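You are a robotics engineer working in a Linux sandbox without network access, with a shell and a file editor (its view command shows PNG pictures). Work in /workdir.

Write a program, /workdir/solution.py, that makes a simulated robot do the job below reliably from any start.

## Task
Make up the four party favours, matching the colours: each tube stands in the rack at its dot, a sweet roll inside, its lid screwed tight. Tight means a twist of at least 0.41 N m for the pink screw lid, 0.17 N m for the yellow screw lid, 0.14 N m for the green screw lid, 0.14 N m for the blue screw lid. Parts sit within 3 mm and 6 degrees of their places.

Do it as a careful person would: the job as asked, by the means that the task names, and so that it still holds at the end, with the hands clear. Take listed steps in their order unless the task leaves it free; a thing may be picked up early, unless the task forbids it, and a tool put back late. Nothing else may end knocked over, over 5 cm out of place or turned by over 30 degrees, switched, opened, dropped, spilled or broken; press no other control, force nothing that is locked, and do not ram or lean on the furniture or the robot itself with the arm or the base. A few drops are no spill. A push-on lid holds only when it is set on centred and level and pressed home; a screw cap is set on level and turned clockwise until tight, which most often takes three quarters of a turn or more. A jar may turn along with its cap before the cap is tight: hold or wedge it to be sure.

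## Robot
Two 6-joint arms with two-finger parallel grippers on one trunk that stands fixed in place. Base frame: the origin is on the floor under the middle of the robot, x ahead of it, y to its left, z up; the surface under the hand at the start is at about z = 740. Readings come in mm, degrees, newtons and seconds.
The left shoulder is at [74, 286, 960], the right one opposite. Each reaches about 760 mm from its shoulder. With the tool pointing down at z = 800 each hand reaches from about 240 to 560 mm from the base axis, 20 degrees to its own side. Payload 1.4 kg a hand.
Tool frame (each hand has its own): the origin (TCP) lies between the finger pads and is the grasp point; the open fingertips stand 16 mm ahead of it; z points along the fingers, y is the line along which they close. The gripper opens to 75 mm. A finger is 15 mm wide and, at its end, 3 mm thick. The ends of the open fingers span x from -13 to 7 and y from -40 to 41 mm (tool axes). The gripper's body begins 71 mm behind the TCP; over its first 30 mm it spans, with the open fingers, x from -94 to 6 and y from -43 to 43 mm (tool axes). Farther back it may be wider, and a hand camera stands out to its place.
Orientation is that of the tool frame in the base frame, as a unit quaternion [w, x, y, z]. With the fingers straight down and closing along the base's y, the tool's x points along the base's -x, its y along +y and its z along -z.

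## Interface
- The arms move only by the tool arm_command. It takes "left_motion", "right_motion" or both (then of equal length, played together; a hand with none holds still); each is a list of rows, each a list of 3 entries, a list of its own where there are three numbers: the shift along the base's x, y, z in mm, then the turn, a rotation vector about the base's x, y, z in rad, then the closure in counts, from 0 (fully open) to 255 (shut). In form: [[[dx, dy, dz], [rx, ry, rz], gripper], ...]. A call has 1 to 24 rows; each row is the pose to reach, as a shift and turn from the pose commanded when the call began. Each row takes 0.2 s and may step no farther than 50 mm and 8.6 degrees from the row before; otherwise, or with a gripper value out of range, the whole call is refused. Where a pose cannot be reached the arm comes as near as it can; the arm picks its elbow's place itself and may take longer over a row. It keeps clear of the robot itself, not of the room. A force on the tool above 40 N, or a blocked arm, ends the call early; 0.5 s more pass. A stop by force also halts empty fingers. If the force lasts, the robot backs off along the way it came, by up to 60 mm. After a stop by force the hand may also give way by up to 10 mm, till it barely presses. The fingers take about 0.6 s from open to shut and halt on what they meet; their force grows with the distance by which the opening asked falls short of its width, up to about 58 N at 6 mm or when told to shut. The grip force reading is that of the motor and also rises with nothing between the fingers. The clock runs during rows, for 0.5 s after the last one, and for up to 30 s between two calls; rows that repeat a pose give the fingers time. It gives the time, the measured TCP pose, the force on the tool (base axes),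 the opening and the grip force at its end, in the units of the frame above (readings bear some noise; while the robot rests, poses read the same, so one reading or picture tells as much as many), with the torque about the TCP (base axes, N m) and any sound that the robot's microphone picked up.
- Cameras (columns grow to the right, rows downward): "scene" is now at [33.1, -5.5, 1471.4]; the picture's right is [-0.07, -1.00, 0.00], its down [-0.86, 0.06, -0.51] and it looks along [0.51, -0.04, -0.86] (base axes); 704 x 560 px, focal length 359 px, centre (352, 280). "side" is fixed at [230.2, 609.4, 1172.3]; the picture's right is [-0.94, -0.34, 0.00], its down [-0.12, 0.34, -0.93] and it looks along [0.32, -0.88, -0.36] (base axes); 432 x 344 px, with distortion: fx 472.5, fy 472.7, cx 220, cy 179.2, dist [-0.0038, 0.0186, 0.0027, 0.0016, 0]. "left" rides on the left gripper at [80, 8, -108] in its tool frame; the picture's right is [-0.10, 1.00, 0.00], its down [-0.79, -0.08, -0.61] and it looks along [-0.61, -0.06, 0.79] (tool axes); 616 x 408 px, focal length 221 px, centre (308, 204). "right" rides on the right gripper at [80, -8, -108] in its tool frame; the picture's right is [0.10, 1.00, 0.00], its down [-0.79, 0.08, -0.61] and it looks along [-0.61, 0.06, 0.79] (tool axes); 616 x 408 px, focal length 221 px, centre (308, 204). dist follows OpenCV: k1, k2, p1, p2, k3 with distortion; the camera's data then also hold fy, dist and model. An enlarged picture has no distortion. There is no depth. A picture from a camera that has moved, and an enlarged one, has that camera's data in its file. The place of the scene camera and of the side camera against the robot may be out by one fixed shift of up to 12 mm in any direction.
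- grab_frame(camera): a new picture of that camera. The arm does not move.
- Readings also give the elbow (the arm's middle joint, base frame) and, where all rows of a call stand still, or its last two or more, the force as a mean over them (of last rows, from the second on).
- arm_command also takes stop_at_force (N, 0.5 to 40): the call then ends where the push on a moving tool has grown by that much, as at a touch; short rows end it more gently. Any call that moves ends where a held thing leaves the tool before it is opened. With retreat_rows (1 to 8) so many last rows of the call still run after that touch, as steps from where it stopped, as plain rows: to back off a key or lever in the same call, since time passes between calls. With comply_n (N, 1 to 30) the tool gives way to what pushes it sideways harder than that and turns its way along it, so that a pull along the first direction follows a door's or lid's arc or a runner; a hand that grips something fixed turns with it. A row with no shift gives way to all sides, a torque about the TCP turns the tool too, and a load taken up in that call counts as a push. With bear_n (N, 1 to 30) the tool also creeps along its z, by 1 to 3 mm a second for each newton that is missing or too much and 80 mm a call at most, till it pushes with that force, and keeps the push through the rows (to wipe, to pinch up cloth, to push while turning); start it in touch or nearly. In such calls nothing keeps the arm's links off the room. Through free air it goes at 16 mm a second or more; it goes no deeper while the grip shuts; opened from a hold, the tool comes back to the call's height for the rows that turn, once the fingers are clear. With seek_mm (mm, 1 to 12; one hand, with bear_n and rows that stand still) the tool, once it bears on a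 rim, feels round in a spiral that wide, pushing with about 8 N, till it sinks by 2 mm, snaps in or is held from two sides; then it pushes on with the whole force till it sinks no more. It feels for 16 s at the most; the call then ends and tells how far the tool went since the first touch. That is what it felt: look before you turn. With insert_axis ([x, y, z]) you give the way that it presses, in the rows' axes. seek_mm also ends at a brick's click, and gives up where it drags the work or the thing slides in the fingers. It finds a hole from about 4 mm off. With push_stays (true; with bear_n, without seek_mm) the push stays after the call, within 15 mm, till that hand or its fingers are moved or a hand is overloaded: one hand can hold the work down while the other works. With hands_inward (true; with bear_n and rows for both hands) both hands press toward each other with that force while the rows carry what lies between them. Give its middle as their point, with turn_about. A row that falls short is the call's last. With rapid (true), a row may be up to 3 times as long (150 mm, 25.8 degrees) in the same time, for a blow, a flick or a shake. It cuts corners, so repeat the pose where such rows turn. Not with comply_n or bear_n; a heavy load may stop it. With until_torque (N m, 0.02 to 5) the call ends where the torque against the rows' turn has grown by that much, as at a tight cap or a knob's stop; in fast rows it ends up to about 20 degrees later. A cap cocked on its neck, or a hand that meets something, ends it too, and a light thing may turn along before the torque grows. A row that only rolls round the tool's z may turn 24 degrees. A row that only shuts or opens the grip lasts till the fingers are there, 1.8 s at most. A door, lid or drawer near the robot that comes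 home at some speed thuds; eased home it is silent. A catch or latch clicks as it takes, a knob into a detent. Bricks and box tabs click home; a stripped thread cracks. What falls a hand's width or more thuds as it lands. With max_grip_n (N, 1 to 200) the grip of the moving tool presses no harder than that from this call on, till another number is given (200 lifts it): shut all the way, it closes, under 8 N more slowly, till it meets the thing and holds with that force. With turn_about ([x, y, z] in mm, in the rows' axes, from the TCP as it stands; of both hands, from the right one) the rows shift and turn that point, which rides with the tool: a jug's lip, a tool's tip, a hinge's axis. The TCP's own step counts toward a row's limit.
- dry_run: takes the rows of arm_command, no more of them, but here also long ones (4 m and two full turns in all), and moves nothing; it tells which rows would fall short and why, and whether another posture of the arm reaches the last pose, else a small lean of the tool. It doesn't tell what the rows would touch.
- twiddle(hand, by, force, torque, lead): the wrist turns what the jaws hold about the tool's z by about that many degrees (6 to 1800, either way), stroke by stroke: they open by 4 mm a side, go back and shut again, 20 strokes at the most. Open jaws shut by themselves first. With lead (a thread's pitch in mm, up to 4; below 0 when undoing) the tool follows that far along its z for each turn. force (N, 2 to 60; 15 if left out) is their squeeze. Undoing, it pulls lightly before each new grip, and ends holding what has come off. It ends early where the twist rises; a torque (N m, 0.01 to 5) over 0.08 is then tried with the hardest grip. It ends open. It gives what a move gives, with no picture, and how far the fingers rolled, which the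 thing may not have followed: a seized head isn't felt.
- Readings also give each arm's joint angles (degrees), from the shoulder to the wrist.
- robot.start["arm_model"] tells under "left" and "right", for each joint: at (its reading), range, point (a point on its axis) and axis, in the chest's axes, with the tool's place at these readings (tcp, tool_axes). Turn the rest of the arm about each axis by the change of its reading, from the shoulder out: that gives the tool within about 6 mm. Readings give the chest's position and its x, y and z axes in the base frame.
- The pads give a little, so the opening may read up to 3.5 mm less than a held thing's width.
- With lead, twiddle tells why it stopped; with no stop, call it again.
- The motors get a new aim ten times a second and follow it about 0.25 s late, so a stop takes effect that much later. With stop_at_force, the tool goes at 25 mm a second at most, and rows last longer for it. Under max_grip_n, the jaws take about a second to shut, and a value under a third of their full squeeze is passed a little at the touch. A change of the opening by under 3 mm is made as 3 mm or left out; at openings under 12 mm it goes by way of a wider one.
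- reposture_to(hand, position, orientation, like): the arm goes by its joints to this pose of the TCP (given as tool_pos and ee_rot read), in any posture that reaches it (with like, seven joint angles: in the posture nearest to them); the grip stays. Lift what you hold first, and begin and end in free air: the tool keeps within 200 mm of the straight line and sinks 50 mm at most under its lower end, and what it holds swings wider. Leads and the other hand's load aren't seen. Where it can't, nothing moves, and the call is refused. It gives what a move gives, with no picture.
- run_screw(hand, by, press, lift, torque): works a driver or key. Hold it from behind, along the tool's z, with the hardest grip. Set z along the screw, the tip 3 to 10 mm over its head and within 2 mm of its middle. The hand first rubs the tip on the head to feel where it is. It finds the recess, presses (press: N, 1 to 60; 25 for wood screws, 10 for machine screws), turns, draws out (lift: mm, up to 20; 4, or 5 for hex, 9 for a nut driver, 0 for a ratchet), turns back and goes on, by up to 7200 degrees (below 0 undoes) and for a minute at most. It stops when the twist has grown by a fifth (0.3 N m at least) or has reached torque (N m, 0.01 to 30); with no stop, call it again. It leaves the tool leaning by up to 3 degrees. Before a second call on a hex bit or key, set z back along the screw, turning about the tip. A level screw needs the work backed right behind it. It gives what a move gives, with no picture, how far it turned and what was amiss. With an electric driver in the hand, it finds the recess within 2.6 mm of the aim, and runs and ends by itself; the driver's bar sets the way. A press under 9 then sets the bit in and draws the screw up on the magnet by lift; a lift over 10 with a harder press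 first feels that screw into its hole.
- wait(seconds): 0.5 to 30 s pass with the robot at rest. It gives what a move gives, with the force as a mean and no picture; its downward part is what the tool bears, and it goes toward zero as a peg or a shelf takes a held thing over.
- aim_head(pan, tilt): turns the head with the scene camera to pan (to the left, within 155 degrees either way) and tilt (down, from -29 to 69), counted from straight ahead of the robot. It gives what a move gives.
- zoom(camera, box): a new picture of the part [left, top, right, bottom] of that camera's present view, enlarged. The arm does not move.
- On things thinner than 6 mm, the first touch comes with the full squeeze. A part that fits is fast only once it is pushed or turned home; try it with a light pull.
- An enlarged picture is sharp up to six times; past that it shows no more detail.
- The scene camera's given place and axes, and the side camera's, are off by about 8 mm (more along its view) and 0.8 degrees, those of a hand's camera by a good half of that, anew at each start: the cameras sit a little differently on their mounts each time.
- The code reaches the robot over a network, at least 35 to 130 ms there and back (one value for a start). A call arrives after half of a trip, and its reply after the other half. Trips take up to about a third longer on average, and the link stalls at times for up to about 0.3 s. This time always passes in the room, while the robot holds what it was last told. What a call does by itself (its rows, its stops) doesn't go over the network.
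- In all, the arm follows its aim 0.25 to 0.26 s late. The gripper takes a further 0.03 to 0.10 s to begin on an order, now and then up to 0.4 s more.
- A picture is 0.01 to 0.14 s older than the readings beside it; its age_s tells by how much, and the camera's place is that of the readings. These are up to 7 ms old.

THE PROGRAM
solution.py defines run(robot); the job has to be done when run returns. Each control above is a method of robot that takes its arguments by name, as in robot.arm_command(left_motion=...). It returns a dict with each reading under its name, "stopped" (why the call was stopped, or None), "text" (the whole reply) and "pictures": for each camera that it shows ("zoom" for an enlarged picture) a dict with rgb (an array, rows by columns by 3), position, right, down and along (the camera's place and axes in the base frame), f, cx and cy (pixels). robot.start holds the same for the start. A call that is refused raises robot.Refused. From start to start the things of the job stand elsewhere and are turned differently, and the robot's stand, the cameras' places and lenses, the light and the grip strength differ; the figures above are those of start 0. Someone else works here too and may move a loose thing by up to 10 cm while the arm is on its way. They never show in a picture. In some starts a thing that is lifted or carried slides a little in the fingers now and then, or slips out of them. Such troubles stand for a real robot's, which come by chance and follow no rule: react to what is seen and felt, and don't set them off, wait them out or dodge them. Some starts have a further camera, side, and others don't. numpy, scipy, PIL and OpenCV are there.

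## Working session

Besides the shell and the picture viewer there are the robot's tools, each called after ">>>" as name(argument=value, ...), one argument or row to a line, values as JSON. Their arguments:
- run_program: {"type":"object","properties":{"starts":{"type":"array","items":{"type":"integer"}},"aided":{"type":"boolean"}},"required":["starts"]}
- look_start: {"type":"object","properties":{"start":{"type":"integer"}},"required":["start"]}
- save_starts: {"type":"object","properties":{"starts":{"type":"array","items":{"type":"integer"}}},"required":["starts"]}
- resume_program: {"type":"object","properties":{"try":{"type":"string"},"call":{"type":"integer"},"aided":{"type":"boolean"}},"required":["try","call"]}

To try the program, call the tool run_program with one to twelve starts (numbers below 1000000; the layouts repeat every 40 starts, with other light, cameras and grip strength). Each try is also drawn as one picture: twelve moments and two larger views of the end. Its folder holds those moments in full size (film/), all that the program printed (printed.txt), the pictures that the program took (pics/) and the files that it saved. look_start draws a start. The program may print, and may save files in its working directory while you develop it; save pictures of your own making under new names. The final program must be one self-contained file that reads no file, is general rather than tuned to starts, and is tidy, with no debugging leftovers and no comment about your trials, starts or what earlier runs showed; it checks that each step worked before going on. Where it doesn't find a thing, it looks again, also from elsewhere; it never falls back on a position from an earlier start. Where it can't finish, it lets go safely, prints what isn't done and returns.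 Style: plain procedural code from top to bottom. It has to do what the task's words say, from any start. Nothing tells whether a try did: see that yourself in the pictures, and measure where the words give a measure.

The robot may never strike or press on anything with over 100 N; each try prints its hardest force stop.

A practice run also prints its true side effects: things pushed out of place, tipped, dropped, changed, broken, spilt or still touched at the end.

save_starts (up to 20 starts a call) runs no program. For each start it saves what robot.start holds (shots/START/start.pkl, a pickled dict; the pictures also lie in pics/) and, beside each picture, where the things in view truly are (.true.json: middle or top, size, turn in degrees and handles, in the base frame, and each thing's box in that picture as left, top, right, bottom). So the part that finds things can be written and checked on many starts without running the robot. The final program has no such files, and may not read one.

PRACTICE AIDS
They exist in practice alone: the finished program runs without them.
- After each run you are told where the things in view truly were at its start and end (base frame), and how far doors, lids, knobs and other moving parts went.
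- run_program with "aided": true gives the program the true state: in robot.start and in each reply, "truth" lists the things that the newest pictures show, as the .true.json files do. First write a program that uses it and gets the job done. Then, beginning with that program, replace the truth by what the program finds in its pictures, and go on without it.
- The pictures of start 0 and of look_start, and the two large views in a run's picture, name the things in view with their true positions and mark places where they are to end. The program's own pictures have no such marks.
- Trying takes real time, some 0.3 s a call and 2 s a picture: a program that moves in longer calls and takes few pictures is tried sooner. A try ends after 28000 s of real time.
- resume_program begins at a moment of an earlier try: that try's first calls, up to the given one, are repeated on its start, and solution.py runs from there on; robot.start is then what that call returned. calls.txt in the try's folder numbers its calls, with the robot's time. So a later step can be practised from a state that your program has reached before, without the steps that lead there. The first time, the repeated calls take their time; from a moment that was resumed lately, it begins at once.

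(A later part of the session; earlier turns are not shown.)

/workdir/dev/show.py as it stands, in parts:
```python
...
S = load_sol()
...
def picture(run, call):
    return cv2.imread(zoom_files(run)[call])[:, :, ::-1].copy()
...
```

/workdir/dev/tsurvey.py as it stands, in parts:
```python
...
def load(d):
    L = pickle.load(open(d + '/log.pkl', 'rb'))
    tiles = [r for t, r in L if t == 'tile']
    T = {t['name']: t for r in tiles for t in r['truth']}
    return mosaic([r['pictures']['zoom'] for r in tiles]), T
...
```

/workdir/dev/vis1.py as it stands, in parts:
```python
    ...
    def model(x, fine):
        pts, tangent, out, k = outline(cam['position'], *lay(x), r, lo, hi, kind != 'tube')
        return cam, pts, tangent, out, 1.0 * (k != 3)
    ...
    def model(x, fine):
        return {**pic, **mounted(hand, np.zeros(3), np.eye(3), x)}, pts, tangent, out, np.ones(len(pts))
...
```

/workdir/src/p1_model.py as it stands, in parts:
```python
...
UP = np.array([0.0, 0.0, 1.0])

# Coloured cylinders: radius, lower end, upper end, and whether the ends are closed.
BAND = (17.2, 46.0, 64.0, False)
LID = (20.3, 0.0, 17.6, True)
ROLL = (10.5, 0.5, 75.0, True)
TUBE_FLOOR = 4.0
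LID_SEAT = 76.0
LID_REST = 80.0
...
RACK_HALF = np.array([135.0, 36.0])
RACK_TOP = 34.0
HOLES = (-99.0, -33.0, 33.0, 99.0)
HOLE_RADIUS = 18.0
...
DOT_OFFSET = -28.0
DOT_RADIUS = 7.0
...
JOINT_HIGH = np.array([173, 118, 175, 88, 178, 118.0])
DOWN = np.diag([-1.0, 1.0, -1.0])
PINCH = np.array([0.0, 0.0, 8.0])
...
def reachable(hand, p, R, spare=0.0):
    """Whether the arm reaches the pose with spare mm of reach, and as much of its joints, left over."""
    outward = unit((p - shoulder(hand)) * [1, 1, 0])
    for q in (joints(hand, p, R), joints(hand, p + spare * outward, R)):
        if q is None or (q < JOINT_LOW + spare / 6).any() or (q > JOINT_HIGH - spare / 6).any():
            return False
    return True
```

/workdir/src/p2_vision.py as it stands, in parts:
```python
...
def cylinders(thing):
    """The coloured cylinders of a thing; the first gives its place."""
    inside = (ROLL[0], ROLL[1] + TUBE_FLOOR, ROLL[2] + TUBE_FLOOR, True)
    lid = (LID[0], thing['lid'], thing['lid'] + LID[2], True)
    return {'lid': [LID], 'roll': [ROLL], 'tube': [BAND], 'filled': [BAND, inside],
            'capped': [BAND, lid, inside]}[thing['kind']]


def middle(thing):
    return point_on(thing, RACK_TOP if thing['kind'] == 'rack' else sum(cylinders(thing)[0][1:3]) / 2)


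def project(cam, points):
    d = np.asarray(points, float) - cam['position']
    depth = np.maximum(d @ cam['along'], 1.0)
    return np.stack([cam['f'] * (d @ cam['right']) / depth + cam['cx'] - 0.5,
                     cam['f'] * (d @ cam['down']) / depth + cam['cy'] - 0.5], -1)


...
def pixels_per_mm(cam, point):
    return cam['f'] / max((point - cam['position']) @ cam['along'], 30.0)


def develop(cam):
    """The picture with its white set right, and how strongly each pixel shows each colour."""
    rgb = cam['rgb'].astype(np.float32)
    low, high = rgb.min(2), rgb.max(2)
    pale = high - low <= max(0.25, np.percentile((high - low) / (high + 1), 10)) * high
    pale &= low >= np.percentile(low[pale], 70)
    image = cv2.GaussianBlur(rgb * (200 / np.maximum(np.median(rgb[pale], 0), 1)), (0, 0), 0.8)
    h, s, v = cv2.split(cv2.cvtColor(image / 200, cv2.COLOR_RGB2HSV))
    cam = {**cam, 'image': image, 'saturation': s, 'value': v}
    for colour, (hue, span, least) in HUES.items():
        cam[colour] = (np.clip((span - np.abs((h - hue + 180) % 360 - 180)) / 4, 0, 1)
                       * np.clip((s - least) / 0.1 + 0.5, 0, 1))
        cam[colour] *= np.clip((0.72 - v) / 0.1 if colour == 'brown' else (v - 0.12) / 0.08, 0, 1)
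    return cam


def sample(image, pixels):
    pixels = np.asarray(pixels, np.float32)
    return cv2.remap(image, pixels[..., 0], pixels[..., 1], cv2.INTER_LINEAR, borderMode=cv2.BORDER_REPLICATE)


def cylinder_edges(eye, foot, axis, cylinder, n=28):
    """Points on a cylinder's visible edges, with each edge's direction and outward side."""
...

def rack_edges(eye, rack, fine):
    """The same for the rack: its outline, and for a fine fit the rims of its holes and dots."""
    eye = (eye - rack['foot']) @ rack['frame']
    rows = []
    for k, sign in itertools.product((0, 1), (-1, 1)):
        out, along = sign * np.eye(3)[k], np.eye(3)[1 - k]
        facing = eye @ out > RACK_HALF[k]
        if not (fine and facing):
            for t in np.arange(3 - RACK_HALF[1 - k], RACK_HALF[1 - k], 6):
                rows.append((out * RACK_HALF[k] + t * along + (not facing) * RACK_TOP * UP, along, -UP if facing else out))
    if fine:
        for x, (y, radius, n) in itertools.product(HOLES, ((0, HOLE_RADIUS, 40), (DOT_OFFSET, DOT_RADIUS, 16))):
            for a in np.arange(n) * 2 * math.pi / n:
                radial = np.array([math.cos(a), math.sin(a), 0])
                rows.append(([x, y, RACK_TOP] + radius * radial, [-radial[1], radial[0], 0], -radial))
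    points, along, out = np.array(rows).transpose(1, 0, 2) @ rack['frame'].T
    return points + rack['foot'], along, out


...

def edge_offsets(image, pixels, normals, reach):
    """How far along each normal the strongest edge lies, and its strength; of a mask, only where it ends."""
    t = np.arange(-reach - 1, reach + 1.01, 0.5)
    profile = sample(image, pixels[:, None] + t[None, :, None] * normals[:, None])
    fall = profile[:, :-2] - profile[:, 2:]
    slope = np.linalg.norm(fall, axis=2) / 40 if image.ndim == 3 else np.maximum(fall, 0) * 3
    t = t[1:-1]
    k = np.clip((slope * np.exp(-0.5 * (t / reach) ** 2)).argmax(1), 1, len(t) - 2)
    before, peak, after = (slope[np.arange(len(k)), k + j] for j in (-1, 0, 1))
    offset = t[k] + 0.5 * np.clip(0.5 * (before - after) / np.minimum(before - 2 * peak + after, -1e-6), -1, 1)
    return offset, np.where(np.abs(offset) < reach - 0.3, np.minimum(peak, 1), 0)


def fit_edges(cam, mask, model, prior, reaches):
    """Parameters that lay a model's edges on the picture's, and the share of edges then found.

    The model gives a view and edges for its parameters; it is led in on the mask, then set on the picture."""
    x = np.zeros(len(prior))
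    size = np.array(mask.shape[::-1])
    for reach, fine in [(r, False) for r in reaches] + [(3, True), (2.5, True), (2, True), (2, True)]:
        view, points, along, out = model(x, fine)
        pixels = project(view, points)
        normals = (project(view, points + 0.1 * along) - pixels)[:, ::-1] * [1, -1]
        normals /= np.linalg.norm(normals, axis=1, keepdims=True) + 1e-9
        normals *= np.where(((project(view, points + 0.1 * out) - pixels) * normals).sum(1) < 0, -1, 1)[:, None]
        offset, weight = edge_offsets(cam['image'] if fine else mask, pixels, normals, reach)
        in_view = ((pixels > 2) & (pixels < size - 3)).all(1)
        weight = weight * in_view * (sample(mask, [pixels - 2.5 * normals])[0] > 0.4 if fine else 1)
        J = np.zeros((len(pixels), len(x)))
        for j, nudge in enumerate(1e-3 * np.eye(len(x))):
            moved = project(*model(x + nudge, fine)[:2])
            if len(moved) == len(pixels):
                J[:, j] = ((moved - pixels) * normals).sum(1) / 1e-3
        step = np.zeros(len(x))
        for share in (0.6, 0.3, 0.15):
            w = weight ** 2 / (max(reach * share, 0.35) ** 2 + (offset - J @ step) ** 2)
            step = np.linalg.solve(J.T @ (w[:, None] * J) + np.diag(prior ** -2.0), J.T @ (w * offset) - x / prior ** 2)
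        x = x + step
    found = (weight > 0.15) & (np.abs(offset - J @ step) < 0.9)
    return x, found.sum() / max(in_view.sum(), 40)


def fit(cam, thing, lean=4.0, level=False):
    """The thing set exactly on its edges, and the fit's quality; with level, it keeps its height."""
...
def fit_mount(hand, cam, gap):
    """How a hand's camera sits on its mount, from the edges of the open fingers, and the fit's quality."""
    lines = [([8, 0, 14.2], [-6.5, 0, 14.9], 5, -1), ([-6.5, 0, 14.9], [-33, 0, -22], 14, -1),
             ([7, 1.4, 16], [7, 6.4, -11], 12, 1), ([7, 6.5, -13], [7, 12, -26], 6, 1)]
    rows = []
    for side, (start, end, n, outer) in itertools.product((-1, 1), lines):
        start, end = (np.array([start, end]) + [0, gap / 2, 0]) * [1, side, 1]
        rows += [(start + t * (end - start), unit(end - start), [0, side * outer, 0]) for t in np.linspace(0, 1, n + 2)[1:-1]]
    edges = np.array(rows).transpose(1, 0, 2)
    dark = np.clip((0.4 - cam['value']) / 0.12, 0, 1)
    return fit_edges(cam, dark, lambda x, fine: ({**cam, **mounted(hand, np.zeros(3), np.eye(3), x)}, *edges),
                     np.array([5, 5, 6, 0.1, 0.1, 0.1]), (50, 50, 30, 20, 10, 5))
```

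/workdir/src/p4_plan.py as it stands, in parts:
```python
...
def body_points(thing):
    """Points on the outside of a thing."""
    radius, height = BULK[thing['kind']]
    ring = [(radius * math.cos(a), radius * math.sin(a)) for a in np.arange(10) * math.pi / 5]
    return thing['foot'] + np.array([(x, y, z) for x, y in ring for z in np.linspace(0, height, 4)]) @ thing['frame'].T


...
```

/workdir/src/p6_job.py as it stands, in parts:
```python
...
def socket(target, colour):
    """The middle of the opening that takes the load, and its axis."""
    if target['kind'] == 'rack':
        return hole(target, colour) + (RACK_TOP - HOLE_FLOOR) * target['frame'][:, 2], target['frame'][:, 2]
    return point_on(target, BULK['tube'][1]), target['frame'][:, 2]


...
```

```bash
cd /workdir && cp -r src bak/src1 && cat > dev/ed.py <<'E'
def sub(p, a, b, n=1):
    p = '/workdir/src/' + p
    s = open(p).read(); assert s.count(a) >= 1, a; open(p, 'w').write(s.replace(a, b) if n == 0 else s.replace(a, b, n))
def block(p, start, end, new):
    p = '/workdir/src/' + p
    s = open(p).read(); a = s.index(start); b = s.index(end, a + 1) if end else len(s)
    open(p, 'w').write(s[:a] + new + s[b:])
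E
python3 - <<'E'
import sys; sys.path.insert(0,'dev')
from ed import *
sub('p1_model.py', '''ROLL = (10.5, 0.5, 75.0, True)
''', '''ROLL = (10.5, 0.5, 75.0, True)
WALL = (17.0, 3.3, 46.0, False)
''')
sub('p1_model.py', "# Coloured cylinders:", "# Cylinders:")
sub('p1_model.py', '''DOWN = np.diag(''', '''# The trunk's front upper edge (x, z), and balls in the tool frame that must stay clear of it.
TRUNK = np.array([142.0, 829.0])
BALLS = np.array([[86, 0, -115, 55], [-44, 0, -166, 100], [-44, 0, -80, 128]])
DOWN = np.diag(''')
sub('p1_model.py', '''            return False
    return True
''', '''            return False
    beyond = np.maximum((p + BALLS[:, :3] @ R.T)[:, ::2] - TRUNK, 0)
    return (np.hypot(*beyond.T) > BALLS[:, 3] + spare / 2).all()
''')
sub('p2_vision.py', '''    cam = {**cam, 'image': image, 'saturation': s, 'value': v}''', '''    cam = {**cam, 'image': image, 'saturation': s, 'value': v, 'shown': np.ones_like(v)}''')
sub('p2_vision.py', '''                       * np.clip((s - least) / 0.1 + 0.5, 0, 1))
        cam[colour] *= np.clip((0.72 - v) / 0.1 if colour == 'brown' else (v - 0.12) / 0.08, 0, 1)
''', '''                       * np.clip((s - least) / 0.1 + 0.5, 0, 1) * np.clip((v - 0.12) / 0.08, 0, 1))
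    cam['brown'] *= np.clip((0.72 - v) / 0.1, 0, 1)
''')
block('p2_vision.py', 'def rack_edges(', 'def edge_offsets(', '''def rack_circles(rack):
    """Points round the rack's holes and dots, with the outward direction at each."""
    circles = []
    for x, (y, radius, n) in itertools.product(HOLES, ((0, HOLE_RADIUS, 40), (DOT_OFFSET, DOT_RADIUS, 16))):
        angle = np.arange(n) * 2 * math.pi / n
        radial = np.stack([np.cos(angle), np.sin(angle), np.zeros(n)], 1) @ rack['frame'].T
        circles.append((rack['foot'] + rack['frame'] @ [x, y, RACK_TOP] + radius * radial, radial))
    return circles


def rack_edges(eye, rack, fine):
    """The same for the rack; a fine fit leaves out its foot, which lies in shadow."""
    eye = (eye - rack['foot']) @ rack['frame']
    rows = []
    for k, sign in itertools.product((0, 1), (-1, 1)):
        out, along = sign * np.eye(3)[k], np.eye(3)[1 - k]
        facing = eye @ out > RACK_HALF[k]
        if not (fine and facing):
            for t in np.arange(3 - RACK_HALF[1 - k], RACK_HALF[1 - k], 6):
                rows.append((out * RACK_HALF[k] + t * along + (not facing) * RACK_TOP * UP, along, -UP if facing else out))
    points, along, out = np.array(rows).transpose(1, 0, 2) @ rack['frame'].T
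    return [(points + rack['foot'], along, out)] + [
        (rim, np.cross(rack['frame'][:, 2], radial), -radial) for rim, radial in rack_circles(rack)]


def thing_edges(eye, thing, fine):
    """All edges of a thing, and which of them bound its colour; the clear wall serves a fine fit only."""
    if thing['kind'] == 'rack':
        edges = rack_edges(eye, thing, fine)
    else:
        parts = cylinders(thing)[:2 if thing['kind'] == 'capped' else 1]
        edges = [cylinder_edges(eye, thing['foot'], thing['frame'][:, 2], part) for part in parts]
    coloured = sum(len(edge[0]) for edge in edges)
    if fine and thing['kind'] in ('tube', 'filled', 'capped'):
        wall = cylinder_edges(eye, thing['foot'], thing['frame'][:, 2], WALL)
        edges.append([column[wall[2] @ thing['frame'][:, 2] < 0.5] for column in wall])
    points, along, out = (np.vstack(column) for column in zip(*edges))
    return points, along, out, np.arange(len(points)) < coloured


def hull(cam, points):
    return cv2.convexHull(project(cam, points).astype(np.float32))[:, 0]


def silhouette(cam, thing):
    """Polygons that cover the thing's coloured parts in the picture."""
    if thing['kind'] == 'rack':
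        corners = np.array(list(itertools.product((-1, 1), (-1, 1), (0, 1)))) * [*RACK_HALF, RACK_TOP]
        return [hull(cam, thing['foot'] + corners @ thing['frame'].T)]
    polygons = []
    for part in cylinders(thing):
        points = cylinder_edges(cam['position'], thing['foot'], thing['frame'][:, 2], part, 12)[0]
        polygons.append(hull(cam, points) if part[3] else project(cam, np.vstack([points[:12], points[23:11:-1]])))
    return polygons


def paint(shape, polygons):
    canvas = np.zeros(shape, np.uint8)
    for polygon in polygons:
        cv2.fillPoly(canvas, [np.round(polygon * 8).astype(np.int32)], 1, shift=3)
    return canvas


def hide(cam, *bodies):
    """The picture with what lies behind these sets of points marked as not shown."""
    return {**cam, 'shown': cam['shown'] * (1 - paint(cam['shown'].shape, [hull(cam, points) for points in bodies]))}


def spot(cam, thing, within, mask=None):
    """Slide the thing's silhouette over its colour; returns the thing where it matches best, and the match."""
    mask = cam[thing['colour']] if mask is None else mask
    scale = pixels_per_mm(cam, middle(thing))
    shrink = min(1.0, (0.5 if thing['kind'] == 'rack' else 1.0) / scale)
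    polygons = [polygon * shrink for polygon in silhouette(cam, thing)]
    rim, far = max(2, int(4 * scale * shrink)), int(within * scale * shrink) + 1
    corner = np.floor(np.vstack(polygons).min(0)) - rim - 1
    w, h = np.minimum(np.vstack(polygons).max(0) - corner + rim + 2, 900).astype(int)
    inside = paint((h, w), [polygon - corner for polygon in polygons])
    if thing['kind'] == 'rack':
        inside &= 1 - paint((h, w), [project(cam, points) * shrink - corner for points, _ in rack_circles(thing)])
    ring = cv2.dilate(inside, np.ones((2 * rim + 1, 2 * rim + 1), np.uint8)) - inside
    warp = np.array([[shrink, 0, far - corner[0]], [0, shrink, far - corner[1]]])
    coloured, shown = (cv2.warpAffine(cv2.blur(layer, (int(1 / shrink),) * 2), warp, (w + 2 * far, h + 2 * far))
                       for layer in (mask * cam['shown'], cam['shown']))
    shares = [cv2.matchTemplate(coloured, area, cv2.TM_CCORR)
              / np.maximum(cv2.matchTemplate(shown, area, cv2.TM_CCORR), 0.3 * area.sum() + 1)
              for area in (inside.astype(np.float32), ring.astype(np.float32))]
    _, match, _, at = cv2.minMaxLoc(shares[0] - shares[1])
    step = (np.array(at) - far) / shrink / scale
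    return {**thing, 'foot': thing['foot'] + step[0] * cam['right'] + step[1] * cam['down']}, match


''')
sub('p2_vision.py', '''    for reach, fine in [(r, False) for r in reaches] + [(3, True), (2.5, True), (2, True), (2, True)]:
        view, points, along, out = model(x, fine)''', '''    for reach, fine in [(r, False) for r in reaches] + [(r, True) for r in (4, 3, 2.5, 2, 2)]:
        view, points, along, out, coloured = model(x, fine)''')
sub('p2_vision.py', '''        in_view = ((pixels > 2) & (pixels < size - 3)).all(1)
        weight = weight * in_view * (sample(mask, [pixels - 2.5 * normals])[0] > 0.4 if fine else 1)
''', '''        in_view = ((pixels > 2) & (pixels < size - 3)).all(1) & (sample(cam['shown'], [pixels + 2 * normals])[0] > 0.5)
        weight = weight * in_view * (sample(mask, [pixels - 2.5 * normals])[0] > 0.4 * coloured - 0.01 if fine else 1)
''')
sub('p2_vision.py', "return x, found.sum() / max(in_view.sum(), 40)", "return x, (found & coloured).sum() / max((in_view & coloured).sum(), 40)")
sub('p2_vision.py', "edges = np.array(rows).transpose(1, 0, 2)\n    dark", "edges = (*np.array(rows).transpose(1, 0, 2), np.ones(len(rows), bool))\n    dark")
E
cat > dev/refit.py <<'E'
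# refit logged hand-camera fits with the present code
import sys; sys.path.insert(0,'/workdir/dev')
from show import *
np.set_printoptions(precision=1,suppress=True,linewidth=200)
def frames(run):
    log=pickle.load(open(run+'/fits.pkl','rb'))[0]; out={}
    for call,cam,exp,seen,q,truth in log:
        e=out.setdefault(call,{'cam':cam,'things':{}, 'truth':truth})
        e['things'].setdefault(seen['kind'],[exp,seen,q]); e['things'][seen['kind']][1:]=[seen,q]
    return out
def camera(run,call,cam): return S.develop({**cam,'rgb':picture(run,call)})
E
cat > dev/t3.py <<'E'
from refit import *
run='/workdir/runs/015_start2'; F=frames(run); rng=np.random.default_rng(0)
n=0
for call,e in F.items():
    if 'rack' in e['things'] and call<300:
        cam=camera(run,call,e['cam']); load,ql=S.fit(cam,e['things']['capped'][1])
        cam2=S.hide(cam,S.body_points(load)); res=[]
        for k in range(3):
            exp={**e['things']['rack'][1]}; exp['foot']=exp['foot']+rng.normal(0,2.5,3)
            s,m=S.spot(cam2,exp,8); s,q=S.fit(cam2,s,1.0)
            mouth=S.socket(s,load['colour'])[0]; res.append('%s m%.2f q%.2f'%(load['foot']-mouth,m,q))
        print(call,'load %.2f'%ql,load['foot']-e['things']['capped'][1]['foot'],*res)
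E
cd dev && python3 t3.py
```

```text
196 load 0.83 [-0.7 -0.  -0. ] [-4.5  2.1 28.7] m0.66 q0.90 [-4.5  2.1 28.7] m0.65 q0.91 [-4.5  2.1 28.6] m0.67 q0.89
200 load 0.80 [-0.2  0.  -0. ] [-0.3 -1.3  9. ] m0.62 q0.84 [-0.2 -1.4  9. ] m0.55 q0.85 [-0.3 -1.3  9. ] m0.64 q0.84
205 load 0.78 [-0.4  0.1  0. ] [1.5 1.6 2.9] m0.67 q0.82 [1.5 1.6 2.8] m0.66 q0.81 [1.5 1.7 2.9] m0.68 q0.81
210 load 0.79 [-0.4  0.1  0. ] [ 1.4 -1.7  1.4] m0.63 q0.80 [ 1.4 -1.7  1.4] m0.65 q0.80 [ 1.3 -1.7  1.4] m0.68 q0.79
213 load 0.80 [-0.5  0.2  0. ] [0.2 0.1 1.7] m0.66 q0.83 [0.2 0.1 1.7] m0.68 q0.84 [0.1 0.1 1.8] m0.70 q0.82
215 load 0.81 [-0.  0. -0.] [-2.2  1.2 -2.7] m0.68 q0.80 [-2.2  1.3 -2.6] m0.70 q0.81 [-2.2  1.2 -2.7] m0.63 q0.81
217 load 0.80 [-0.3  0.1  0. ] [-0.3 -0.   3.7] m0.66 q0.81 [-0.3 -0.   3.7] m0.60 q0.81 [-0.2 -0.1  3.6] m0.65 q0.81
222 load 0.81 [-0.4  0.2  0.1] [ 6.6 -5.8  1. ] m0.66 q0.84 [ 6.6 -5.8  1. ] m0.72 q0.84 [ 6.6 -5.8  1. ] m0.57 q0.84
227 load 0.78 [-0.4 -0.1 -0.1] [-1.3 -2.2  2.7] m0.64 q0.81 [-1.2 -2.2  2.6] m0.65 q0.80 [-1.3 -2.2  2.7] m0.67 q0.80
229 load 0.79 [-0.4  0.   0. ] [ 2.3 -4.2  1. ] m0.64 q0.81 [ 2.3 -4.2  1. ] m0.66 q0.81 [ 2.3 -4.2  1. ] m0.64 q0.81
232 load 0.79 [-0.5 -0.2 -0.2] [ 2.  -3.9  1.2] m0.65 q0.83 [ 2.  -3.9  1.2] m0.65 q0.85 [ 2.  -3.9  1.2] m0.67 q0.85
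235 load 0.80 [-0.4 -0.1 -0.1] [ 2.1 -3.   0.9] m0.60 q0.86 [ 2.1 -3.   0.9] m0.66 q0.86 [ 2. -3.  1.] m0.65 q0.86
240 load 0.79 [-0.3  0.  -0. ] [0.5 2.6 2. ] m0.61 q0.83 [0.5 2.6 2. ] m0.68 q0.84 [0.5 2.6 2. ] m0.68 q0.83
269 load 0.85 [-0.8  0.4  0. ] [-4.8  2.3 29.4] m0.63 q0.91 [-4.7  2.2 29.3] m0.64 q0.89 [-4.8  2.3 29.4] m0.58 q0.88
271 load 0.81 [-0.5  0.2  0.1] [-0.   2.3 10.8] m0.61 q0.85 [-0.1  2.3 10.9] m0.66 q0.85 [-0.   2.3 10.8] m0.68 q0.85
273 load 0.80 [-0.5  0.2  0.1] [1.4 0.3 8.2] m0.69 q0.82 [1.4 0.3 8.2] m0.52 q0.84 [1.4 0.3 8.2] m0.67 q0.82
275 load 0.82 [-0.5  0.2  0.1] [-2.2 -0.3  2.3] m0.66 q0.85 [-2.3 -0.3  2.3] m0.69 q0.84 [-2.2 -0.3  2.3] m0.69 q0.84
280 load 0.81 [-0.4  0.1  0. ] [ 7.9 -6.3  1.4] m0.63 q0.82 [ 8.  -6.4  1.3] m0.68 q0.83 [ 8.  -6.3  1.4] m0.51 q0.84
285 load 0.83 [-0.2  0.1  0. ] [-3.7  4.4  0.5] m0.70 q0.82 [-3.9  4.5  0.7] m0.67 q0.83 [-3.7  4.4  0.5] m0.67 q0.84
289 load 0.81 [-0.5  0.1  0. ] [ 4.5 -0.7  1.6] m0.67 q0.79 [ 4.5 -0.7  1.7] m0.66 q0.83 [ 4.5 -0.7  1.7] m0.67 q0.82
294 load 0.82 [-0.4  0.2  0. ] [-0.5 -1.3  2.2] m0.70 q0.84 [-0.5 -1.3  2.3] m0.70 q0.84 [-0.5 -1.3  2.2] m0.66 q0.84
296 load 0.81 [-0.4  0.1  0. ] [ 1.5 -2.1  2.1] m0.62 q0.83 [ 1.5 -2.1  2.2] m0.64 q0.83 [ 1.5 -2.1  2.1] m0.59 q0.83
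```

```bash
cd /workdir && wc -l src/* && cat build.sh && cat src/p1_model.py src/p2_vision.py
```

```text
   81 src/dbg.py
  117 src/p1_model.py
  256 src/p2_vision.py
  108 src/p3_map.py
  203 src/p4_plan.py
  216 src/p5_motion.py
  350 src/p6_job.py
 1331 total
#!/bin/bash
# build.sh [dbg]
cd /workdir
cat src/p[1-9]_*.py > solution.py
if [ "$1" = dbg ]; then cat src/dbg.py >> solution.py; [ -n "$2" ] && cat $2 >> solution.py; fi
python3 -m py_compile solution.py && wc -l solution.py
"""Make up four party favours.

Each tube is filled and closed on the table, tightened in the air between the two hands and then
stood in the rack. The scene camera maps the table; the hand cameras guide every grasp and placing.
Lengths are in mm, angles in degrees. A thing is a dict: kind, colour, foot (middle of its
underside) and frame (its axes as columns, z along the thing).
"""
import itertools
import math

import cv2
import numpy as np
from scipy.optimize import linear_sum_assignment
from scipy.spatial.transform import Rotation

# ---------------------------------------------------------------- the job and its parts

COLOURS = ('pink', 'yellow', 'green', 'blue')
TIGHT = {'pink': 0.41, 'yellow': 0.17, 'green': 0.14, 'blue': 0.14}
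TABLE = 740.0
UP = np.array([0.0, 0.0, 1.0])

# Cylinders: radius, lower end, upper end, and whether the ends are closed.
BAND = (17.2, 46.0, 64.0, False)
LID = (20.3, 0.0, 17.6, True)
ROLL = (10.5, 0.5, 75.0, True)
WALL = (17.0, 3.3, 46.0, False)
TUBE_FLOOR = 4.0
LID_SEAT = 76.0
LID_REST = 80.0
# Radius and height of the whole thing, and the height and force at which it is gripped.
BULK = {'lid': (20.5, 18), 'roll': (10.5, 76), 'tube': (17, 90), 'filled': (17, 90), 'capped': (20.5, 96)}
GRIP = {'lid': (11, 30), 'roll': (69, 15), 'tube': (70, 30), 'filled': (70, 30), 'capped': (87, 40)}
HOLD_HEIGHT = 20.0
RACK_HALF = np.array([135.0, 36.0])
RACK_TOP = 34.0
HOLES = (-99.0, -33.0, 33.0, 99.0)
HOLE_RADIUS = 18.0
HOLE_FLOOR = 8.0
DOT_OFFSET = -28.0
DOT_RADIUS = 7.0
# Middle and half width of each colour's hue, and its least saturation.
HUES = {'pink': (332, 26, 0.17), 'yellow': (52, 13, 0.42), 'green': (128, 36, 0.17), 'blue': (224, 22, 0.30),
        'brown': (20, 19, 0.25)}

# ---------------------------------------------------------------- geometry of the robot

SIDE = {'left': 1, 'right': -1}
JOINT_LOW = np.array([-148, -88, 2, -88, 2, -118.0])
JOINT_HIGH = np.array([173, 118, 175, 88, 178, 118.0])
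# The trunk's front upper edge (x, z), and balls in the tool frame that must stay clear of it.
TRUNK = np.array([142.0, 829.0])
BALLS = np.array([[86, 0, -115, 55], [-44, 0, -166, 100], [-44, 0, -80, 128]])
DOWN = np.diag([-1.0, 1.0, -1.0])
PINCH = np.array([0.0, 0.0, 8.0])


def unit(v):
    return np.asarray(v, float) / np.linalg.norm(v)


def turn(axis, angle):
    return Rotation.from_rotvec(unit(axis) * math.radians(angle)).as_matrix()


def onto(a, b):
    """The least rotation that lays the unit vector a onto b."""
    axis = np.cross(a, b)
    return turn(axis + [1e-12, 0, 0], math.degrees(math.atan2(np.linalg.norm(axis), a @ b)))


def angle_between(a, b):
    return math.degrees(math.atan2(np.linalg.norm(np.cross(a, b)), a @ b))


def heading(v):
    return math.degrees(math.atan2(v[1], v[0]))


def attitude(yaw, tilt):
    """Tool axes with the fingers leaning from straight down by tilt, towards yaw."""
    return turn(UP, yaw) @ turn([0, 1, 0], -tilt) @ DOWN


def shoulder(hand):
    return np.array([60.0, 300.0 * SIDE[hand], 960.0])


def joints(hand, p, R):
    """The six joint angles for a tool pose, or None beyond the arm's length."""
    wrist = p - R @ [44, 0, 166.4] - shoulder(hand)
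    azimuth = math.atan2(wrist[1], wrist[0])
    c, s = math.cos(azimuth), math.sin(azimuth)
    M = np.array([[c, s, 0], [-s, c, 0], [0, 0, 1]]) @ R
    pitch = math.atan2(-M[2, 2], M[0, 2])
    swing = math.asin(min(max(M[1, 2], -1), 1))
    roll = math.atan2(M[1, 0], M[1, 1])
    out = math.hypot(wrist[0], wrist[1]) - 20 - 74 * math.cos(pitch)
    high = wrist[2] + 74 * math.sin(pitch)
    span, upper, fore = math.hypot(out, high), 264.0, math.hypot(245, 60)
    if not 100 < span < upper + fore:
        return None
    lift = math.pi / 2 - math.atan2(high, out) - math.acos((upper ** 2 + span ** 2 - fore ** 2) / (2 * upper * span))
    elbow = math.pi - math.acos((upper ** 2 + fore ** 2 - span ** 2) / (2 * upper * fore)) + math.atan2(60, 245)
    side = SIDE[hand]
    return np.degrees([-side * azimuth, lift, elbow, pitch - lift - elbow + math.pi / 2,
                       math.pi / 2 + side * swing, -side * roll])


def reachable(hand, p, R, spare=0.0):
    """Whether the arm reaches the pose with spare mm of reach, and as much of its joints, left over."""
    outward = unit((p - shoulder(hand)) * [1, 1, 0])
    for q in (joints(hand, p, R), joints(hand, p + spare * outward, R)):
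        if q is None or (q < JOINT_LOW + spare / 6).any() or (q > JOINT_HIGH - spare / 6).any():
            return False
    beyond = np.maximum((p + BALLS[:, :3] @ R.T)[:, ::2] - TRUNK, 0)
    return (np.hypot(*beyond.T) > BALLS[:, 3] + spare / 2).all()


# ---------------------------------------------------------------- finding things in a picture

def thing_at(kind, colour, foot, frame=np.eye(3)):
    return {'kind': kind, 'colour': colour, 'foot': np.asarray(foot, float), 'frame': frame, 'lid': LID_SEAT}


def point_on(thing, height):
    return thing['foot'] + height * thing['frame'][:, 2]


def cylinders(thing):
    """The coloured cylinders of a thing; the first gives its place."""
    inside = (ROLL[0], ROLL[1] + TUBE_FLOOR, ROLL[2] + TUBE_FLOOR, True)
    lid = (LID[0], thing['lid'], thing['lid'] + LID[2], True)
    return {'lid': [LID], 'roll': [ROLL], 'tube': [BAND], 'filled': [BAND, inside],
            'capped': [BAND, lid, inside]}[thing['kind']]


def middle(thing):
    return point_on(thing, RACK_TOP if thing['kind'] == 'rack' else sum(cylinders(thing)[0][1:3]) / 2)


def project(cam, points):
    d = np.asarray(points, float) - cam['position']
    depth = np.maximum(d @ cam['along'], 1.0)
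    return np.stack([cam['f'] * (d @ cam['right']) / depth + cam['cx'] - 0.5,
                     cam['f'] * (d @ cam['down']) / depth + cam['cy'] - 0.5], -1)


def ray(cam, pixel):
    return (cam['along'] + cam['right'] * (pixel[0] + 0.5 - cam['cx']) / cam['f']
            + cam['down'] * (pixel[1] + 0.5 - cam['cy']) / cam['f'])


def on_level(cam, direction, z):
    return cam['position'] + direction * (z - cam['position'][2]) / direction[2]


def pixels_per_mm(cam, point):
    return cam['f'] / max((point - cam['position']) @ cam['along'], 30.0)


def develop(cam):
    """The picture with its white set right, and how strongly each pixel shows each colour."""
    rgb = cam['rgb'].astype(np.float32)
    low, high = rgb.min(2), rgb.max(2)
    pale = high - low <= max(0.25, np.percentile((high - low) / (high + 1), 10)) * high
    pale &= low >= np.percentile(low[pale], 70)
    image = cv2.GaussianBlur(rgb * (200 / np.maximum(np.median(rgb[pale], 0), 1)), (0, 0), 0.8)
    h, s, v = cv2.split(cv2.cvtColor(image / 200, cv2.COLOR_RGB2HSV))
    cam = {**cam, 'image': image, 'saturation': s, 'value': v, 'shown': np.ones_like(v)}
    for colour, (hue, span, least) in HUES.items():
        cam[colour] = (np.clip((span - np.abs((h - hue + 180) % 360 - 180)) / 4, 0, 1)
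                       * np.clip((s - least) / 0.1 + 0.5, 0, 1) * np.clip((v - 0.12) / 0.08, 0, 1))
    cam['brown'] *= np.clip((0.72 - v) / 0.1, 0, 1)
    return cam


def sample(image, pixels):
    pixels = np.asarray(pixels, np.float32)
    return cv2.remap(image, pixels[..., 0], pixels[..., 1], cv2.INTER_LINEAR, borderMode=cv2.BORDER_REPLICATE)


def cylinder_edges(eye, foot, axis, cylinder, n=28):
    """Points on a cylinder's visible edges, with each edge's direction and outward side."""
    radius, low, high, closed = cylinder
    height = (eye - foot) @ axis
    towards = unit(eye - foot - height * axis + 1e-6)
    limit = math.acos(min(radius / max((eye - foot) @ towards, 1e-6), 1.0))
    rows = []
    for level, sign in ((low, -1), (high, 1)):
        if closed and (height - level) * sign > 0:
            rows += [(a, level, 0, 0) for a in np.linspace(limit, 2 * math.pi - limit, n + 2)[1:-1]]
        else:
            rows += [(a, level, sign, 0) for a in np.linspace(-limit, limit, n + 2)[1:-1]]
    for side in (-1, 1):
        levels = np.linspace(low, high, 2 + (n // 4 if high - low < 30 else n * 2 // 3))[1:-1]
        rows += [(side * limit, level, 0, 1) for level in levels]
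    angle, level, sign, straight = np.array(rows).T[:, :, None]
    radial = np.cos(angle) * towards + np.sin(angle) * np.cross(axis, towards)
    return (foot + radius * radial + level * axis, np.where(straight, axis, np.cross(axis, radial)),
            np.where(sign, sign * axis, radial))


def rack_circles(rack):
    """Points round the rack's holes and dots, with the outward direction at each."""
    circles = []
    for x, (y, radius, n) in itertools.product(HOLES, ((0, HOLE_RADIUS, 40), (DOT_OFFSET, DOT_RADIUS, 16))):
        angle = np.arange(n) * 2 * math.pi / n
        radial = np.stack([np.cos(angle), np.sin(angle), np.zeros(n)], 1) @ rack['frame'].T
        circles.append((rack['foot'] + rack['frame'] @ [x, y, RACK_TOP] + radius * radial, radial))
    return circles


def rack_edges(eye, rack, fine):
    """The same for the rack; a fine fit leaves out its foot, which lies in shadow."""
    eye = (eye - rack['foot']) @ rack['frame']
    rows = []
    for k, sign in itertools.product((0, 1), (-1, 1)):
        out, along = sign * np.eye(3)[k], np.eye(3)[1 - k]
        facing = eye @ out > RACK_HALF[k]
        if not (fine and facing):
            for t in np.arange(3 - RACK_HALF[1 - k], RACK_HALF[1 - k], 6):
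                rows.append((out * RACK_HALF[k] + t * along + (not facing) * RACK_TOP * UP, along, -UP if facing else out))
    points, along, out = np.array(rows).transpose(1, 0, 2) @ rack['frame'].T
    return [(points + rack['foot'], along, out)] + [
        (rim, np.cross(rack['frame'][:, 2], radial), -radial) for rim, radial in rack_circles(rack)]


def thing_edges(eye, thing, fine):
    """All edges of a thing, and which of them bound its colour; the clear wall serves a fine fit only."""
    if thing['kind'] == 'rack':
        edges = rack_edges(eye, thing, fine)
    else:
        parts = cylinders(thing)[:2 if thing['kind'] == 'capped' else 1]
        edges = [cylinder_edges(eye, thing['foot'], thing['frame'][:, 2], part) for part in parts]
    coloured = sum(len(edge[0]) for edge in edges)
    if fine and thing['kind'] in ('tube', 'filled', 'capped'):
        wall = cylinder_edges(eye, thing['foot'], thing['frame'][:, 2], WALL)
        edges.append([column[wall[2] @ thing['frame'][:, 2] < 0.5] for column in wall])
    points, along, out = (np.vstack(column) for column in zip(*edges))
    return points, along, out, np.arange(len(points)) < coloured


def hull(cam, points):
    return cv2.convexHull(project(cam, points).astype(np.float32))[:, 0]


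def silhouette(cam, thing):
    """Polygons that cover the thing's coloured parts in the picture."""
    if thing['kind'] == 'rack':
        corners = np.array(list(itertools.product((-1, 1), (-1, 1), (0, 1)))) * [*RACK_HALF, RACK_TOP]
        return [hull(cam, thing['foot'] + corners @ thing['frame'].T)]
    polygons = []
    for part in cylinders(thing):
        points = cylinder_edges(cam['position'], thing['foot'], thing['frame'][:, 2], part, 12)[0]
        polygons.append(hull(cam, points) if part[3] else project(cam, np.vstack([points[:12], points[23:11:-1]])))
    return polygons


def paint(shape, polygons):
    canvas = np.zeros(shape, np.uint8)
    for polygon in polygons:
        cv2.fillPoly(canvas, [np.round(polygon * 8).astype(np.int32)], 1, shift=3)
    return canvas


def hide(cam, *bodies):
    """The picture with what lies behind these sets of points marked as not shown."""
    return {**cam, 'shown': cam['shown'] * (1 - paint(cam['shown'].shape, [hull(cam, points) for points in bodies]))}


def spot(cam, thing, within, mask=None):
    """Slide the thing's silhouette over its colour; returns the thing where it matches best, and the match."""
    mask = cam[thing['colour']] if mask is None else mask
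    scale = pixels_per_mm(cam, middle(thing))
    shrink = min(1.0, (0.5 if thing['kind'] == 'rack' else 1.0) / scale)
    polygons = [polygon * shrink for polygon in silhouette(cam, thing)]
    rim, far = max(2, int(4 * scale * shrink)), int(within * scale * shrink) + 1
    corner = np.floor(np.vstack(polygons).min(0)) - rim - 1
    w, h = np.minimum(np.vstack(polygons).max(0) - corner + rim + 2, 900).astype(int)
    inside = paint((h, w), [polygon - corner for polygon in polygons])
    if thing['kind'] == 'rack':
        inside &= 1 - paint((h, w), [project(cam, points) * shrink - corner for points, _ in rack_circles(thing)])
    ring = cv2.dilate(inside, np.ones((2 * rim + 1, 2 * rim + 1), np.uint8)) - inside
    warp = np.array([[shrink, 0, far - corner[0]], [0, shrink, far - corner[1]]])
    coloured, shown = (cv2.warpAffine(cv2.blur(layer, (int(1 / shrink),) * 2), warp, (w + 2 * far, h + 2 * far))
                       for layer in (mask * cam['shown'], cam['shown']))
    shares = [cv2.matchTemplate(coloured, area, cv2.TM_CCORR)
              / np.maximum(cv2.matchTemplate(shown, area, cv2.TM_CCORR), 0.3 * area.sum() + 1)
              for area in (inside.astype(np.float32), ring.astype(np.float32))]
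    _, match, _, at = cv2.minMaxLoc(shares[0] - shares[1])
    step = (np.array(at) - far) / shrink / scale
    return {**thing, 'foot': thing['foot'] + step[0] * cam['right'] + step[1] * cam['down']}, match


def edge_offsets(image, pixels, normals, reach):
    """How far along each normal the strongest edge lies, and its strength; of a mask, only where it ends."""
    t = np.arange(-reach - 1, reach + 1.01, 0.5)
    profile = sample(image, pixels[:, None] + t[None, :, None] * normals[:, None])
    fall = profile[:, :-2] - profile[:, 2:]
    slope = np.linalg.norm(fall, axis=2) / 40 if image.ndim == 3 else np.maximum(fall, 0) * 3
    t = t[1:-1]
    k = np.clip((slope * np.exp(-0.5 * (t / reach) ** 2)).argmax(1), 1, len(t) - 2)
    before, peak, after = (slope[np.arange(len(k)), k + j] for j in (-1, 0, 1))
    offset = t[k] + 0.5 * np.clip(0.5 * (before - after) / np.minimum(before - 2 * peak + after, -1e-6), -1, 1)
    return offset, np.where(np.abs(offset) < reach - 0.3, np.minimum(peak, 1), 0)


def fit_edges(cam, mask, model, prior, reaches):
    """Parameters that lay a model's edges on the picture's, and the share of edges then found.

    The model gives a view and edges for its parameters; it is led in on the mask, then set on the picture."""
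    x = np.zeros(len(prior))
    size = np.array(mask.shape[::-1])
    for reach, fine in [(r, False) for r in reaches] + [(r, True) for r in (4, 3, 2.5, 2, 2)]:
        view, points, along, out, coloured = model(x, fine)
        pixels = project(view, points)
        normals = (project(view, points + 0.1 * along) - pixels)[:, ::-1] * [1, -1]
        normals /= np.linalg.norm(normals, axis=1, keepdims=True) + 1e-9
        normals *= np.where(((project(view, points + 0.1 * out) - pixels) * normals).sum(1) < 0, -1, 1)[:, None]
        offset, weight = edge_offsets(cam['image'] if fine else mask, pixels, normals, reach)
        in_view = ((pixels > 2) & (pixels < size - 3)).all(1) & (sample(cam['shown'], [pixels + 2 * normals])[0] > 0.5)
        weight = weight * in_view * (sample(mask, [pixels - 2.5 * normals])[0] > 0.4 * coloured - 0.01 if fine else 1)
        J = np.zeros((len(pixels), len(x)))
        for j, nudge in enumerate(1e-3 * np.eye(len(x))):
            moved = project(*model(x + nudge, fine)[:2])
            if len(moved) == len(pixels):
                J[:, j] = ((moved - pixels) * normals).sum(1) / 1e-3
        step = np.zeros(len(x))
        for share in (0.6, 0.3, 0.15):
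            w = weight ** 2 / (max(reach * share, 0.35) ** 2 + (offset - J @ step) ** 2)
            step = np.linalg.solve(J.T @ (w[:, None] * J) + np.diag(prior ** -2.0), J.T @ (w * offset) - x / prior ** 2)
        x = x + step
    found = (weight > 0.15) & (np.abs(offset - J @ step) < 0.9)
    return x, (found & coloured).sum() / max((in_view & coloured).sum(), 40)


def fit(cam, thing, lean=4.0, level=False):
    """The thing set exactly on its edges, and the fit's quality; with level, it keeps its height."""
    pivot = middle(thing)

    def moved(x):
        spin = Rotation.from_rotvec(thing['frame'] @ np.radians(x[3:6])).as_matrix()
        return {**thing, 'foot': pivot + x[:3] + spin @ (thing['foot'] - pivot), 'frame': spin @ thing['frame'],
                'lid': thing['lid'] + x[6]}

    prior = np.array([20, 20, 0.01 if level else 20, lean, lean, 5.0, 4.0])
    reach = max(4.0, (6 if thing['kind'] == 'rack' else 3) * pixels_per_mm(cam, pivot))
    x, quality = fit_edges(cam, cam[thing['colour']], lambda x, fine: (cam, *thing_edges(cam['position'], moved(x), fine)),
                           prior, (reach, reach, reach * 0.6 + 1, 4))
    return moved(x), quality


def mounted(hand, p, R, mount):
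    """Place and axes of a hand's camera, given how it sits off its nominal place."""
    side = SIDE[hand]
    axes = np.array([[-0.0973 * side, 0.9953, 0], [-0.7870, -0.0770 * side, -0.6121], [-0.6092, -0.0594 * side, 0.7908]])
    right, down, along = axes @ (R @ Rotation.from_rotvec(np.radians(mount[3:])).as_matrix()).T
    return {'position': p + R @ ([80, 7.75 * side, -108] + mount[:3]), 'right': right, 'down': down, 'along': along}


def fit_mount(hand, cam, gap):
    """How a hand's camera sits on its mount, from the edges of the open fingers, and the fit's quality."""
    lines = [([8, 0, 14.2], [-6.5, 0, 14.9], 5, -1), ([-6.5, 0, 14.9], [-33, 0, -22], 14, -1),
             ([7, 1.4, 16], [7, 6.4, -11], 12, 1), ([7, 6.5, -13], [7, 12, -26], 6, 1)]
    rows = []
    for side, (start, end, n, outer) in itertools.product((-1, 1), lines):
        start, end = (np.array([start, end]) + [0, gap / 2, 0]) * [1, side, 1]
        rows += [(start + t * (end - start), unit(end - start), [0, side * outer, 0]) for t in np.linspace(0, 1, n + 2)[1:-1]]
    edges = (*np.array(rows).transpose(1, 0, 2), np.ones(len(rows), bool))
    dark = np.clip((0.4 - cam['value']) / 0.12, 0, 1)
    return fit_edges(cam, dark, lambda x, fine: ({**cam, **mounted(hand, np.zeros(3), np.eye(3), x)}, *edges),
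                     np.array([5, 5, 6, 0.1, 0.1, 0.1]), (50, 50, 30, 20, 10, 5))
```

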